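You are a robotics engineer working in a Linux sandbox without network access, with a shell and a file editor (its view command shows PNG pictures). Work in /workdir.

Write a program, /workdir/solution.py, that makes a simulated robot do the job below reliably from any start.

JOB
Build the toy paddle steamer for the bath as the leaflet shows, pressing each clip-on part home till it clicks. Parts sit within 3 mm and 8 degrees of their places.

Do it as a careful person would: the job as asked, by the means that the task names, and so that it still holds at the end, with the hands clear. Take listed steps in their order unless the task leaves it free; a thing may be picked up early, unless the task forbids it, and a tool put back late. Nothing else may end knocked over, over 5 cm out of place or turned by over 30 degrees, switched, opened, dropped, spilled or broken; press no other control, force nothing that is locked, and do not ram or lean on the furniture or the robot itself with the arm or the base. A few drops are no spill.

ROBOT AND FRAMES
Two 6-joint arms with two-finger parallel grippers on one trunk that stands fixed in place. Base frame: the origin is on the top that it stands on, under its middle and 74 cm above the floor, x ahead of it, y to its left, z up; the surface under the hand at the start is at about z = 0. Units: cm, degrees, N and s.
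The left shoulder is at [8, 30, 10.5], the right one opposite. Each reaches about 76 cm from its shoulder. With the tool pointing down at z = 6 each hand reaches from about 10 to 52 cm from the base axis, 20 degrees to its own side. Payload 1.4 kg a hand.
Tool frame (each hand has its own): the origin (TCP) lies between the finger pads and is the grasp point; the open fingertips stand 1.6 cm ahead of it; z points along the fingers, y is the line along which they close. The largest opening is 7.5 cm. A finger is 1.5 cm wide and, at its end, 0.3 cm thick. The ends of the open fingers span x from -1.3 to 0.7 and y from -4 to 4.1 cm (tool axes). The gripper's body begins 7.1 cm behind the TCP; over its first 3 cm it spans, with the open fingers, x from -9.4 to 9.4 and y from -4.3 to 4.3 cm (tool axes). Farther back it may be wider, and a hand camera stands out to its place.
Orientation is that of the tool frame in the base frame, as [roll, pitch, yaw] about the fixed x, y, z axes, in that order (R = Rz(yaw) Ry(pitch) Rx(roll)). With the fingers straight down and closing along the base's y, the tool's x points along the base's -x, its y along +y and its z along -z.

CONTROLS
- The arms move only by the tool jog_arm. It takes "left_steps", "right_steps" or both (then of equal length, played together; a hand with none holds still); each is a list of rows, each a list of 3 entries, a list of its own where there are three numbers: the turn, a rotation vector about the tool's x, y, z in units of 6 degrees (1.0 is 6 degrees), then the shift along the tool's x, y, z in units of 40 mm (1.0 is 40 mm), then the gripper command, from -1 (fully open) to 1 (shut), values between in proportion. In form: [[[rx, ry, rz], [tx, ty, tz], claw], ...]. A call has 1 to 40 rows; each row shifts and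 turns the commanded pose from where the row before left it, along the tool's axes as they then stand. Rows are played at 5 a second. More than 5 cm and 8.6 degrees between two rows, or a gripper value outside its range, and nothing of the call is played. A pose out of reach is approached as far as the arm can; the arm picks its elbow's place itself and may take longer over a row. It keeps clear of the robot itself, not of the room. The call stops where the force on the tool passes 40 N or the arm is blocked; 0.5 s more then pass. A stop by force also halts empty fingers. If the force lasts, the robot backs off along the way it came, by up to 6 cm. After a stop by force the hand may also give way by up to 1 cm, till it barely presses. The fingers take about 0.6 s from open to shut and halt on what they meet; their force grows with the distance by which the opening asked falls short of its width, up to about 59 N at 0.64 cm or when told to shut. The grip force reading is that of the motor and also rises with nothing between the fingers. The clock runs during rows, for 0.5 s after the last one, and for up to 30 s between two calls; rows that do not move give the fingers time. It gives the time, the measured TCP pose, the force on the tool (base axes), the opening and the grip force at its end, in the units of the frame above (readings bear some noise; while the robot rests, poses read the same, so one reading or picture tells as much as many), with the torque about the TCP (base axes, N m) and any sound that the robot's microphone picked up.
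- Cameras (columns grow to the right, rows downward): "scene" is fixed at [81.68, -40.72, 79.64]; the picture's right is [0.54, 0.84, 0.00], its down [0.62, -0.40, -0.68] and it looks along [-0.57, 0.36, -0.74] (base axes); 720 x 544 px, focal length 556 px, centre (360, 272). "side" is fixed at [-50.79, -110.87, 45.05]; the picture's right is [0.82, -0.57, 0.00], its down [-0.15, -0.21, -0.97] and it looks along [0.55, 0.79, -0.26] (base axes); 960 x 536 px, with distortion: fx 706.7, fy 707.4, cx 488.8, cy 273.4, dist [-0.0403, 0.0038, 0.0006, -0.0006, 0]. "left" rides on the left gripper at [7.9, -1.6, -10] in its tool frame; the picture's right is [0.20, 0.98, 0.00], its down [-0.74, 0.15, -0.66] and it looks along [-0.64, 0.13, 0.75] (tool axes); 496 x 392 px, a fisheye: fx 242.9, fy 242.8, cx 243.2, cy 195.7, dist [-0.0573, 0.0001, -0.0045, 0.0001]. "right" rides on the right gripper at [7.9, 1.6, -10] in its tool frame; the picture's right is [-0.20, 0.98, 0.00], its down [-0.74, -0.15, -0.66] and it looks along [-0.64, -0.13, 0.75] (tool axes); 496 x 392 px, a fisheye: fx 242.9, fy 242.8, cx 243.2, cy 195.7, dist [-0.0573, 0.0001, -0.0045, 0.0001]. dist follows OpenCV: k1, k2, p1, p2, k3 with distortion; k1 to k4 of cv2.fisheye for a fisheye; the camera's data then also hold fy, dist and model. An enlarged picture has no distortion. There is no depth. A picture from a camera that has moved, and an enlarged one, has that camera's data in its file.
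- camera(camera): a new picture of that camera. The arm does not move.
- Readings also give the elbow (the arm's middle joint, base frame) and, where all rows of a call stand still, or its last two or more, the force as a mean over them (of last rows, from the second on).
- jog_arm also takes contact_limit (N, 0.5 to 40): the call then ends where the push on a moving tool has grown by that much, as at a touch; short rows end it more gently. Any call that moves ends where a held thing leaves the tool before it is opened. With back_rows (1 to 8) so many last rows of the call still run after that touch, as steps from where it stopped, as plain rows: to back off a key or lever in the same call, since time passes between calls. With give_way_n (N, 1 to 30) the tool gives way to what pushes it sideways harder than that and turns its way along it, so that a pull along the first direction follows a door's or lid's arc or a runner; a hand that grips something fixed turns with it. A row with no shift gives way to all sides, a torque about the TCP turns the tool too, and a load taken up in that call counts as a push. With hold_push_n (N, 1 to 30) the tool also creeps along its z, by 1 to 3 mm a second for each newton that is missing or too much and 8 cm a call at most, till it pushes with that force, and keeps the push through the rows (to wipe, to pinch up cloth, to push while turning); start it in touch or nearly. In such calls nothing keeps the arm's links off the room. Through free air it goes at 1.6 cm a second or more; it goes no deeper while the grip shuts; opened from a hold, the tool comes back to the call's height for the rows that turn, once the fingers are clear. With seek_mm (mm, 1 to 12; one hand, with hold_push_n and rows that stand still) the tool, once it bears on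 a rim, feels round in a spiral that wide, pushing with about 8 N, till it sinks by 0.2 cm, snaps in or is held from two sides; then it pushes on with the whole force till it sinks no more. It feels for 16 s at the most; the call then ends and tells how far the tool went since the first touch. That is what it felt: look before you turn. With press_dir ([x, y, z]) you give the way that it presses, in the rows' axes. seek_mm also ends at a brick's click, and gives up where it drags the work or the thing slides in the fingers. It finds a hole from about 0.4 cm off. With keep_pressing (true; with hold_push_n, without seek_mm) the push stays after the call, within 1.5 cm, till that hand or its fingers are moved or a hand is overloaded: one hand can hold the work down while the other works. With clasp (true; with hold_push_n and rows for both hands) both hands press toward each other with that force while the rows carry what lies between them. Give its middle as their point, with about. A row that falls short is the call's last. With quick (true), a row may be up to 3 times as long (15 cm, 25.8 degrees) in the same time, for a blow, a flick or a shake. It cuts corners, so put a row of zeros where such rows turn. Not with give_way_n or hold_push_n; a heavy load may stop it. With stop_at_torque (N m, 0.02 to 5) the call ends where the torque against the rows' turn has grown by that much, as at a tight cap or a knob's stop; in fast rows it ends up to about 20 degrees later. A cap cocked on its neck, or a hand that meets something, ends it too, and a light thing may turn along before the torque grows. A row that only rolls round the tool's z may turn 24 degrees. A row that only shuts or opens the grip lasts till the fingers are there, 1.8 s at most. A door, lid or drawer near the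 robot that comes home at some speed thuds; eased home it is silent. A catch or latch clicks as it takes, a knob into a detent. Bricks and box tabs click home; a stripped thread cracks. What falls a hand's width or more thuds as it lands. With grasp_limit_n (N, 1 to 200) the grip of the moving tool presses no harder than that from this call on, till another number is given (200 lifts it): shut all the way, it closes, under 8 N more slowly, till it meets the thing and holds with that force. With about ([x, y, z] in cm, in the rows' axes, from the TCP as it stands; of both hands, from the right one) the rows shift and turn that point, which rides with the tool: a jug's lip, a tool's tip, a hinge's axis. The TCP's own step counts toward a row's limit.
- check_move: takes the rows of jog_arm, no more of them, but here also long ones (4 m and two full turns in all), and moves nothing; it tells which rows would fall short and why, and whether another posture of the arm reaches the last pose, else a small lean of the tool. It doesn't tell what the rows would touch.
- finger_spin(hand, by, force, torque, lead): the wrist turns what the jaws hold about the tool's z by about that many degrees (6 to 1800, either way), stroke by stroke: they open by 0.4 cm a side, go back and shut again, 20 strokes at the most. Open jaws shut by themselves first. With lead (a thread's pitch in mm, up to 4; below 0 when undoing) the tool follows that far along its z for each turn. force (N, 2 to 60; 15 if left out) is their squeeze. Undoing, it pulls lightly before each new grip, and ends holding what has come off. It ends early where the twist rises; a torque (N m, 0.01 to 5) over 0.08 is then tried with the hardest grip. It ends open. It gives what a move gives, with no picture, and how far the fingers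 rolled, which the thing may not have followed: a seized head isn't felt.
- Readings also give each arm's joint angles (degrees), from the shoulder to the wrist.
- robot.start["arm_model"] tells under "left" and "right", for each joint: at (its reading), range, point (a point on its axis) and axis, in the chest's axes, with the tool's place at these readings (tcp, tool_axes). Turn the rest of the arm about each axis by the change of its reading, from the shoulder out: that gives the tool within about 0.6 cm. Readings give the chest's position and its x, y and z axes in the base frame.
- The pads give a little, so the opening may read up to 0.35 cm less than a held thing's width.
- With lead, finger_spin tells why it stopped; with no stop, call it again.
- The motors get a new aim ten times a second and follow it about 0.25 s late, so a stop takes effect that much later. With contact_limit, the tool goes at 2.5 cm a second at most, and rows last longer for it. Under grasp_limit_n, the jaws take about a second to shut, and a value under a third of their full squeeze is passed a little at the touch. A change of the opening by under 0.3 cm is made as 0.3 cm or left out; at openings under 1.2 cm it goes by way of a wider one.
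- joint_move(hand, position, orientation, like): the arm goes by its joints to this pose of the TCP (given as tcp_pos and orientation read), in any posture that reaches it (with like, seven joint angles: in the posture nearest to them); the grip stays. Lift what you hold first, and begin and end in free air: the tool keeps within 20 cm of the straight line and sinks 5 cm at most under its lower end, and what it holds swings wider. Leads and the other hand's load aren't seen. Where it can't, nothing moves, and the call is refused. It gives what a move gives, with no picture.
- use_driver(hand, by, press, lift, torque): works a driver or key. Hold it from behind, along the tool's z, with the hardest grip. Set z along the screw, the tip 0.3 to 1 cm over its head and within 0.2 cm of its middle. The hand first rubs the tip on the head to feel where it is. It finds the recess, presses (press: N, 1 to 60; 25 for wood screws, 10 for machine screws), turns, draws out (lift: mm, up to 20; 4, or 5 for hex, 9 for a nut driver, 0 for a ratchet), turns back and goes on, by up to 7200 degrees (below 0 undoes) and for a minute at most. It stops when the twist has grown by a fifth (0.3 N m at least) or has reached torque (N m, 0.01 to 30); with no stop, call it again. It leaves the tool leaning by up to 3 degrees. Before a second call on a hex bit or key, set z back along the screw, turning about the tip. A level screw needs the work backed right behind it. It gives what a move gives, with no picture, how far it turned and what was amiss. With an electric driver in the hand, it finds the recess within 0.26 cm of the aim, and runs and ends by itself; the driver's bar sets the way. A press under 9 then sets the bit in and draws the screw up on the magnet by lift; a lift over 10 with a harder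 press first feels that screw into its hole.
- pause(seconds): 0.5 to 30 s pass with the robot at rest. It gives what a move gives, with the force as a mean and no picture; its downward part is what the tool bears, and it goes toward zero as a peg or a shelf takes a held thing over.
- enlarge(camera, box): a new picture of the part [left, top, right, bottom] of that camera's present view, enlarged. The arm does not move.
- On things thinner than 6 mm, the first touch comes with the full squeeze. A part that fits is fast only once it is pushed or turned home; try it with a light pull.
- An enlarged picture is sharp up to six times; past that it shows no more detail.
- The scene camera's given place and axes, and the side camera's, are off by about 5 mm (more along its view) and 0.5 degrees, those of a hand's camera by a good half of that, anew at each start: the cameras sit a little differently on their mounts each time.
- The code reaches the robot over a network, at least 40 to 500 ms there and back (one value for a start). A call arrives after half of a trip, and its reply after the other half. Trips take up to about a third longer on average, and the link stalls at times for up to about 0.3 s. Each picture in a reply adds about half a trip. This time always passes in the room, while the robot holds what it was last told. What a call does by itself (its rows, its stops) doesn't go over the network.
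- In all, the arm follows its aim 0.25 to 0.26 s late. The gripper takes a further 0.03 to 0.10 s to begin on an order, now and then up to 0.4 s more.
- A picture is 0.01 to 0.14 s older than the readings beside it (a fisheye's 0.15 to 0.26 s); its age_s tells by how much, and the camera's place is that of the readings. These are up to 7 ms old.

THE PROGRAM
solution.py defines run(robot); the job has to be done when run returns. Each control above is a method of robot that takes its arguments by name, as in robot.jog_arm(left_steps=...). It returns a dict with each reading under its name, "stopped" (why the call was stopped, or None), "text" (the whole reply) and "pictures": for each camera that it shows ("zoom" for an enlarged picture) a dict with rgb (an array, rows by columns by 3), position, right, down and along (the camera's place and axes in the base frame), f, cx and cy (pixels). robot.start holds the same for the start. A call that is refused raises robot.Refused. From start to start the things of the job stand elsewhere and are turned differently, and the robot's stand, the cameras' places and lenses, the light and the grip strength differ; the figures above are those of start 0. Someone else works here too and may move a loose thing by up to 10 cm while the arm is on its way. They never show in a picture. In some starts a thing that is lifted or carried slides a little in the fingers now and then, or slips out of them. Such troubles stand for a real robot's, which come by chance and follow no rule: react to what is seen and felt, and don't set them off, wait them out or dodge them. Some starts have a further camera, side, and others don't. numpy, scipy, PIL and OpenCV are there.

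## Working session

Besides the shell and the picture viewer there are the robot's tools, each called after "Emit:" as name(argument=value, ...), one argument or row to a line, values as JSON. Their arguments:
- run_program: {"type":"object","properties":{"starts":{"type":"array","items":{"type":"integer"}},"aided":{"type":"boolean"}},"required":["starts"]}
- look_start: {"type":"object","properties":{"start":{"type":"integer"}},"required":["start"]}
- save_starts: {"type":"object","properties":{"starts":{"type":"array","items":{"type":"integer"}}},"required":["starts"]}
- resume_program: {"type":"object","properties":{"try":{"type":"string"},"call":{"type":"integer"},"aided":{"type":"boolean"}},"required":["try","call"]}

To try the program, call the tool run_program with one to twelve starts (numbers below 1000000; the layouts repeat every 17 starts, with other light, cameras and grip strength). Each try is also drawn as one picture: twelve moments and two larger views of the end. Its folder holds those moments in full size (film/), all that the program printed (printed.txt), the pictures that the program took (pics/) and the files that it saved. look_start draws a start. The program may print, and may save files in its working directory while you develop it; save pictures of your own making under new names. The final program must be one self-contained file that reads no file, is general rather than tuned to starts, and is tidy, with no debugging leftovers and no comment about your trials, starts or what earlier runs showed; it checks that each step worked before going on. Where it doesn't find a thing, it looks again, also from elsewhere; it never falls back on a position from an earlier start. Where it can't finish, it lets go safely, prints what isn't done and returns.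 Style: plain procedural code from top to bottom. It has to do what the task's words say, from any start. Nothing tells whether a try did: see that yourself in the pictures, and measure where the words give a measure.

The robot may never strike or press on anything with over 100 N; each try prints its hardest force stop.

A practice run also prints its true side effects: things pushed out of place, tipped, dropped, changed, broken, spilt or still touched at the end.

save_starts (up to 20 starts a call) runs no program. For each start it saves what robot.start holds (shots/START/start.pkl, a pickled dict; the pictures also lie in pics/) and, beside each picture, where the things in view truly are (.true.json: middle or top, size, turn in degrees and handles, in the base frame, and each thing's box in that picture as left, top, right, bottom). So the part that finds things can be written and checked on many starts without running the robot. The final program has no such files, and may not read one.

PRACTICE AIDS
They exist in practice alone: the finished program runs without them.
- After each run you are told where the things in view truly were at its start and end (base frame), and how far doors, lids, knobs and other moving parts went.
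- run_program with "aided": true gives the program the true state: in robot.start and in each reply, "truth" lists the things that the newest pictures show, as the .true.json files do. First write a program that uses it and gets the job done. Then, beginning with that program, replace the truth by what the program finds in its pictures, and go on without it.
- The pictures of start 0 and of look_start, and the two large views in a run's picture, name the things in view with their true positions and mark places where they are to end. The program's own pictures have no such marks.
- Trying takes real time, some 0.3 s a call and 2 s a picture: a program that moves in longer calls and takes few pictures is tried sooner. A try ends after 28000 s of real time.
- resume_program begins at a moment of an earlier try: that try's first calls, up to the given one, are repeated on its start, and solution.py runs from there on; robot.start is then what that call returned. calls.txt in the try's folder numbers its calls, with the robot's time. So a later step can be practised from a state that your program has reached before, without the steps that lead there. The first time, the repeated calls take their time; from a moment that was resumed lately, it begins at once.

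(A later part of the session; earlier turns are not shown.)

View /workdir/v/a.jpg

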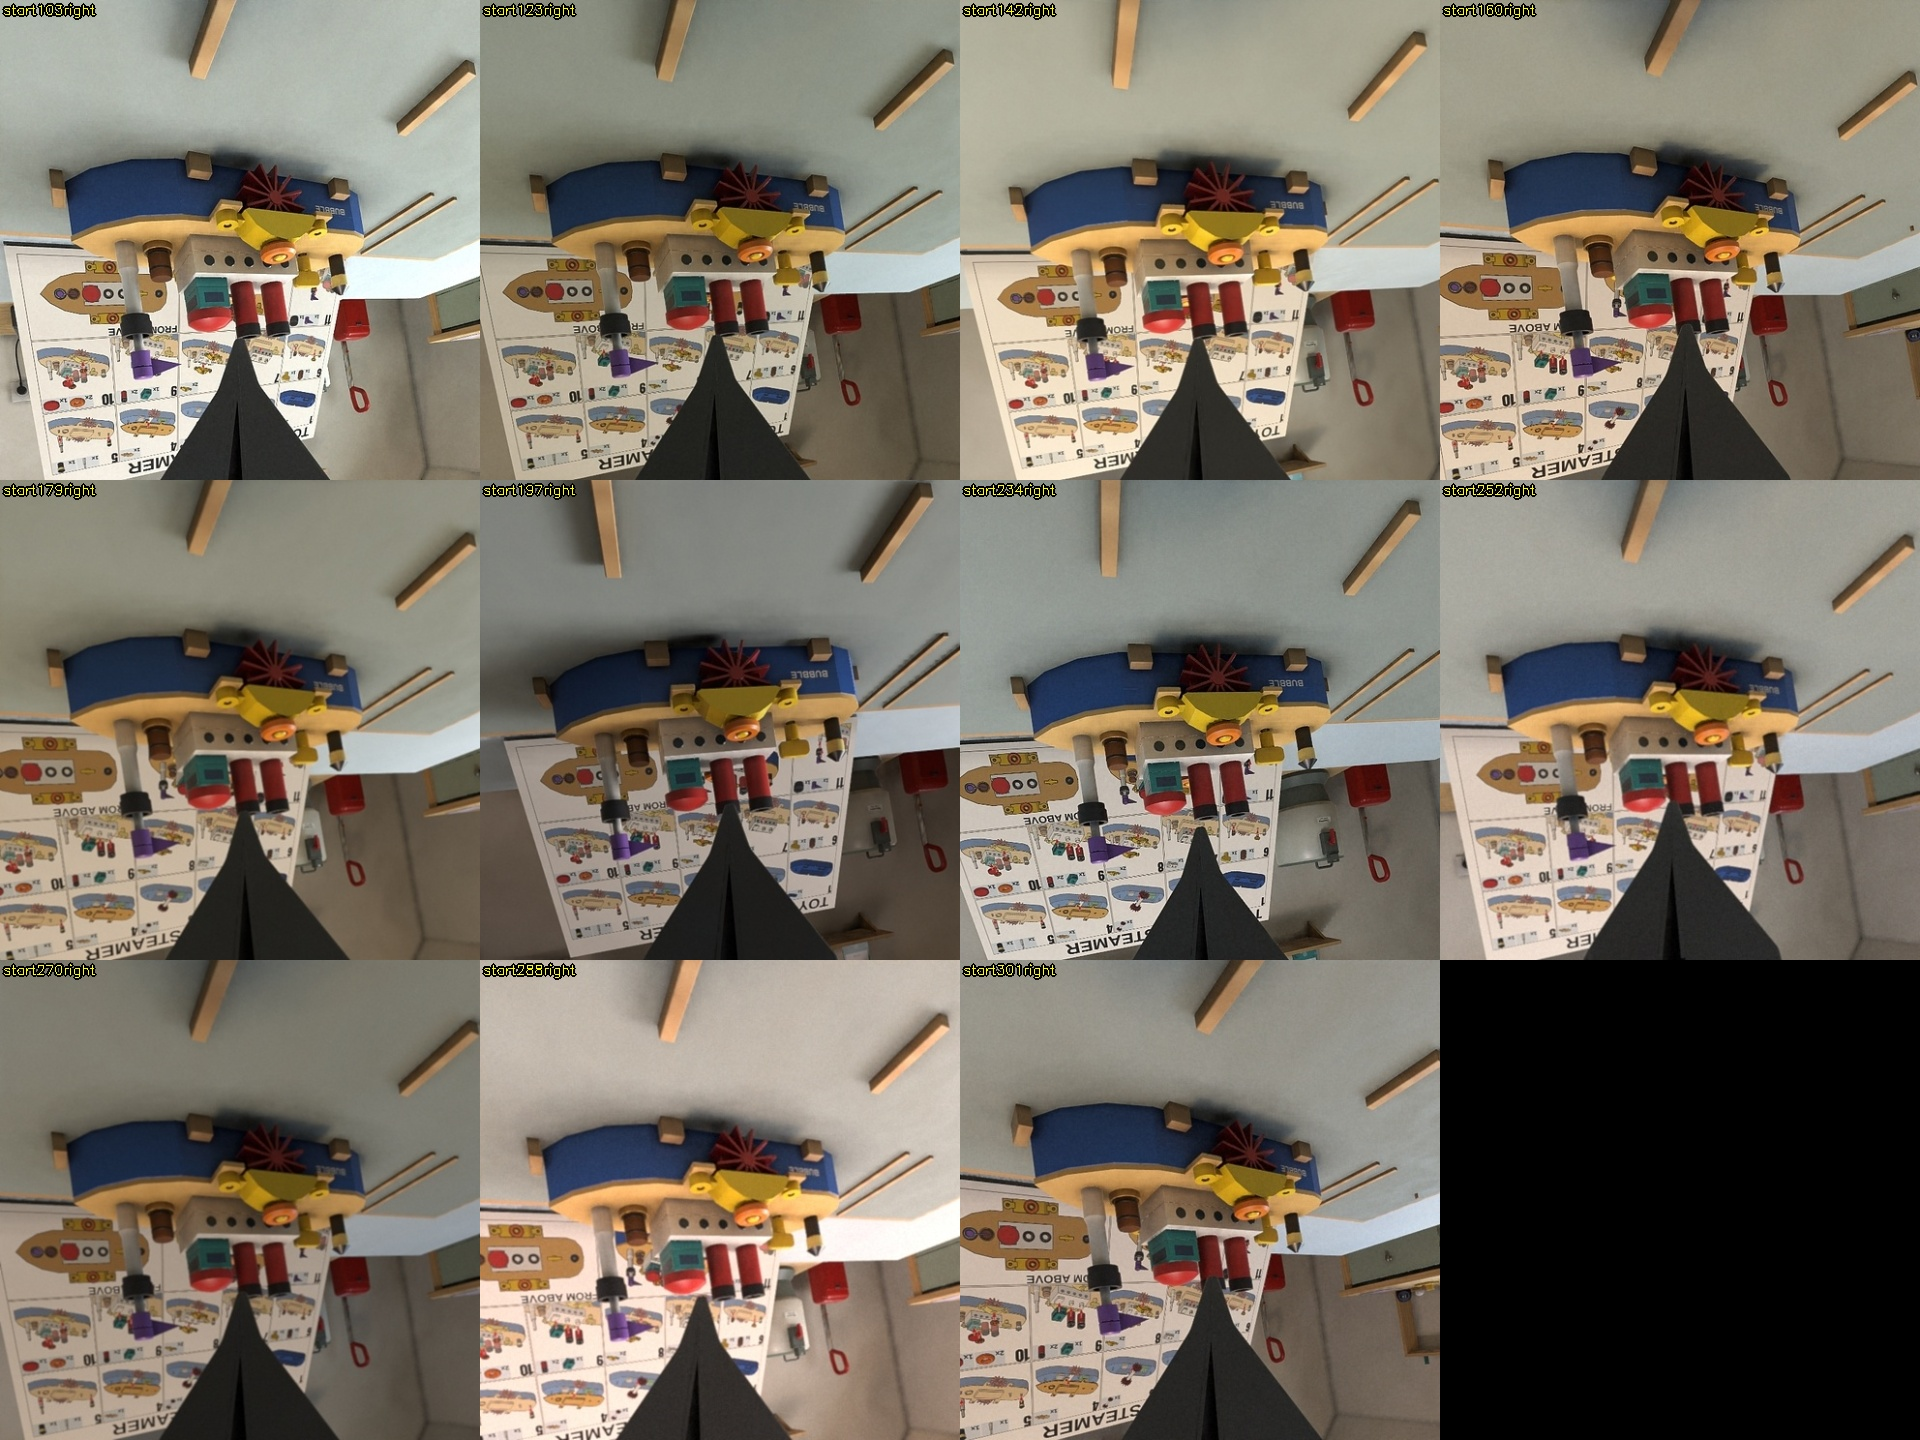

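```bash
cd /workdir && wc -l p/*.py && cat lg.sh pn.sh && python sm.py 034 215 301
```

```text
   100 p/00_head.py
   108 p/10_mesh.py
   160 p/20_shapes.py
    29 p/25_parts.py
   202 p/30_fit.py
   200 p/35_search.py
   169 p/40_arm.py
   203 p/45_room.py
   184 p/50_look.py
   317 p/55_survey.py
   229 p/60_grasp.py
   132 p/63_close.py
   246 p/65_hold.py
   238 p/70_seat.py
    55 p/75_drag.py
   166 p/80_job.py
    81 p/85_dev.py
    20 p/90_run.py
  2839 total
#!/bin/bash
# lg.sh RUN from to [extra -v pattern]
f=$(ls -d runs/*$1 | tail -1)/log.txt
awk -v a=${2:-0} -v b=${3:-99999} '$1+0>=a && $1+0<=b' $f | grep -v "z of: .[-0-9., ]*.\".$\|ODD jog_arm [0-9]* ..stops so far[^,]*, the hardest at [0-9]* N.. ..stops so far.. None\|  pic \|rested\|candidate\|travel.*short 0\|travel.*short [1-9]${4:+\|$4}" | sed -E 's/ c[0-9]+ / /; s/\[ +/[/g; s/  +/ /g' | cut -c1-${W:-170}
#!/bin/bash
# pn.sh RUN from to pattern: picture numbers between two call numbers
awk -v a=$2 -v b=$3 '{n=substr($2,2)+0} n>=a && n<=b && $4=="pic"' runs/$1/log.txt | grep "$4" | awk '{printf "%s ", $5}'
== 034_start215
   226 ballast: P7s LOST-ball P8s g P7s P7s P7s P5 g on? OK
   491 deck: P3 g STOP@525 PB P4 g PB P5 g m m PB P5 g m m m m m m PB P6 g PB P6 g m m S CRASH
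== 034_start301
   321 motor: P3 g m on? OK
   401 ballast: NP P4 g m on? OK
   566 deck: P4 g S on? OK
   702 lantern: NP NP NP NP NP NP FAIL
   1218 barrel: P3 g m S m PB P3 g m m S m PB P3 g on? OK
   1575 knob: P9s g on? P2 g SNAP on? OK
   1693 cabin: P4s g P2 g SNAP on? OK
   1904 guard: P6s g P2 g SNAP on? OK
   2099 funnel: P4 P6s g m SNAP on? OK
   2182 funnel: P6s g P3 g SNAP on? OK
   2306 ring: P4 SLIP g on? OK
   2378 ring: NP NP PUSH P5 SLIP g on? OK
   2580 basket: P5s P6s BLK P6s P6s LOST-bask P4 g on? OK
   2789 flag: P18s P18s g P18s P18s g P18s P18s g P18s P18s g PB P18s P18s g P18s P18s g P15s P15s g m m on? on? P3 g SNAP on? OK
   3277 look_over: on? on? on?
   3302 lantern: P4 g m S SNAP on? OK
```

```bash
cd /workdir && cat p/80_job.py p/90_run.py
```

```text
# ---------------------------------------------------------------- the job

def last_step(part):
    return [step for step in LEAFLET if step["kind"] == part["kind"]][-1]


def put_aside(world, part):
    """Moves a loose part to a free spot. Tells whether there was a way to try."""
    move = plan_move(world, part, last_step(part), True)
    if move:
        carry(world, move)
    return bool(move)


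def save_from_the_boat(world, step):
    """Moves the later parts aside that the growing boat would make hard to take."""
    for part in loose_parts(world):
        if part["T"] is not None and part["kind"] != step["kind"] and part["moves"] < 3:
            x, y, _ = apply(inv(world["boat"]), middle_of(part["kind"], part["T"]))
            later = take_price(world, part, room(world, part, last_step(part))) if abs(x) < 18 and y > -12 else 0
            if later > 3 and later > take_price(world, part, room(world, part)) + 1.2:
                put_aside(world, part)


def clear_the_way(world, part, step, price):
    """Moves a loose part aside that keeps this one from being put on for less than the price. Tells if there was one."""
    ends = middle_of(part["kind"], part["T"]), seat_of(world, step)[:3, 3]
    near = [(norm(ends - middle_of(p["kind"], p["T"])).min() - SHAPES[p["kind"]]["radius"], p)
            for p in loose_parts(world) if p is not part and p["moves"] < 3]
    near = [p for distance, p in sorted(near, key=lambda pair: pair[0])[:5] if distance < 13]
    for gone in [[p] for p in near] + [near]:
        rest = dict(world, parts=[p for p in world["parts"] if not any(p is other for other in gone)])
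        freed = plan_move(rest, part, step)
        if freed and freed["price"] < price and any(put_aside(world, other) for other in gone):
            return True
    return False


def on_the_seat(world, step):
    """The loose parts that lie where the step's part has to go."""
    points = apply(seat_of(world, step), skin(step["kind"])[:600])
    return [part for part in loose_parts(world)
            if norm(apply(part["T"], skin(part["kind"])[:300])[:, None] - points).min() < 0.3]


def find_again(world, part):
    """Looks for a part whose place isn't known: round its last place first, then everywhere."""
    kind, last = part["kind"], part["last"]
    note("FIND", kind, last)  #DEV
    part["last"] = None
    for choice in range(3 if last is not None else 0):
        if part["T"] is None:
            point = np.r_[last[:2], min(last[2], room(world)["layers"][cells(CORNER, CELLS, last)][0] + 1)]
            arm = view_from_above(world, point, 6, choice)
            for place in [point] + sightings(world, arm, kind, point):
                score, _, T = identify(world, arm, [kind], place, 1.5, True)
                if score > SURE:
                    part["T"] = T
                    return
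                if score > FAINT:
                    world["leads"].append((score, kind, middle_of(kind, T)))
            follow_leads(world)
    for lookouts in (LOOKOUTS, MORE_LOOKOUTS):
        for arm in world["arms"].values():
            if part["T"] is None:
                survey(world, arm, lookouts, True)
                follow_leads(world)


def inspect(world, part, choice):
    """Finds the poses of a part and its neighbours anew, from a clear view."""
    kind, before = part["kind"], part["T"]
    point = middle_of(kind, before)
    arm = view_from_above(world, point, SHAPES[kind]["radius"], choice)
    look_round(world, arm, point, part)
    part["T"] = None
    score, _, T = identify(world, arm, [kind], point, 1.2, True)
    part["T"] = T if score > GOOD else before
    look_at(world, arm, part, 0.5)


def candidates(world, step):
    """The loose parts that may serve for a step. Lost parts are looked for first."""
    for part in missing(world):
        if part["T"] is None and (part["last"] is not None or part["kind"] == step["kind"] and part["searches"] < 2):
            part["searches"] += part["last"] is None
            find_again(world, part)
    for part in loose_parts(world):
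        if part["kind"] == step["kind"] == "ballast":
            right_side_up(world, part)
    blocking = on_the_seat(world, step)
    for part in blocking:
        if part["kind"] != step["kind"] and part["T"] is not None:
            put_aside(world, part)
    return ([part for part in blocking if part["kind"] == step["kind"] and part["T"] is not None]
            or [part for part in loose_parts(world) if part["kind"] == step["kind"]])


def do_step(world, step):
    """Gets a part of the step's kind onto its seat, and home if it clips on. Gives that part, or nothing."""
    looks, seatings = 0, 0
    for _ in range(16):
        parts = candidates(world, step)
        move = min(filter(None, (plan_move(world, part, step) for part in parts)), key=lambda m: m["price"], default=None)
        price = move["price"] if move else np.inf
        if price > 11 and any(clear_the_way(world, part, step, min(price - 3, 30)) for part in parts):
            continue
        if move:
            part = move["part"]
            carry(world, move)
            if part["seated"] and step["kind"] in CLIPS and not part["fast"]:
                press_home(world, part)
                seatings += 1
                part["seated"] &= part["fast"] or seatings > 1
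            if part["seated"]:
                return part
        elif looks == 6:
            return None
        else:
            note("NO PLAN", step["kind"])  #DEV
            if parts and not (looks % 2 and drag(world, parts[looks // 2 % len(parts)])):
                inspect(world, parts[looks // 2 % len(parts)], looks // 2)
            looks += 1
    return None


def due(world):
    """The leaflet's steps whose seats are still empty."""
    return [step for step in LEAFLET if not any(
        part["seated"] and part["kind"] == step["kind"] and norm((part["T"] - seat_of(world, step))[:2, 3]) < 1
        for part in world["parts"])]


def build(world):
    """Does the steps that are due in the leaflet's order, and stops at one that fails."""
    for step in due(world):
        k = LEAFLET.index(step)  #DEV
        if RESUME and not RESUME[1] <= k < RESUME[2]: continue  #DEV
        save(world, "w%02d%s.pkl" % (k, "b" * os.path.exists("w%02d.pkl" % k)))  #DEV
        note("STEP", k, step["kind"], "rss", rss())  #DEV
        if step["kind"] in ("motor", "cabin", "guard"):
            save_from_the_boat(world, step)
        DEV["limit"] = DEV["call"] + 450 if "call" in DEV else 1e9  #DEV
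        done = do_step(world, step)
        DEV["limit"] = 1e9  #DEV
        note("RESULT", step["kind"], bool(done), "fast", done and done["fast"], world["snap"], world["pop"])  #DEV
        if not done and step["kind"] not in ("deck", "mast", "cabin", "guard", "wheelhouse", "motor"): continue  #DEV
        if not done:
            return


def empty_hands(world):
    """Lifts the hands clear, and sets down what they hold."""
    for arm in world["arms"].values():
        rise_by(arm, 4)
        if arm["held"]:
            put_back(world, arm["move"])


def look_over(world):
    """Makes sure that the parts which only stand loose on the boat are still in their places."""
    note("STEP", 19, "look_over")  #DEV
    for part in world["parts"]:
        if part["seated"] and part["kind"] in ("barrel", "ring"):
            arm = view_from_above(world, middle_of(part["kind"], part["T"]), SHAPES[part["kind"]]["radius"])
            part["seated"] = is_on(world, arm, part, part["T"])
def run(robot):
    world = {}
    if not set_up(robot, world):
        print("Not done: the boat was not found, so nothing is built.")
        return
    for _ in range(3):
        try:
            if due(world):
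                build(world)
                look_over(world)
        except (robot.Refused, ValueError) as trouble:
            print("Interrupted:", trouble)
            empty_hands(world)
    for arm in world["arms"].values():
        travel(world, arm, own_side(arm, PARK))
    for step in due(world):
        print(f"Not done: the {step['kind']} is not on the {step['onto']}.")
    for part in world["parts"]:
        if part["seated"] and part["kind"] in CLIPS and not part["fast"]:
            print(f"Not sure: the {part['kind']} is in its place, but did not click.")
```

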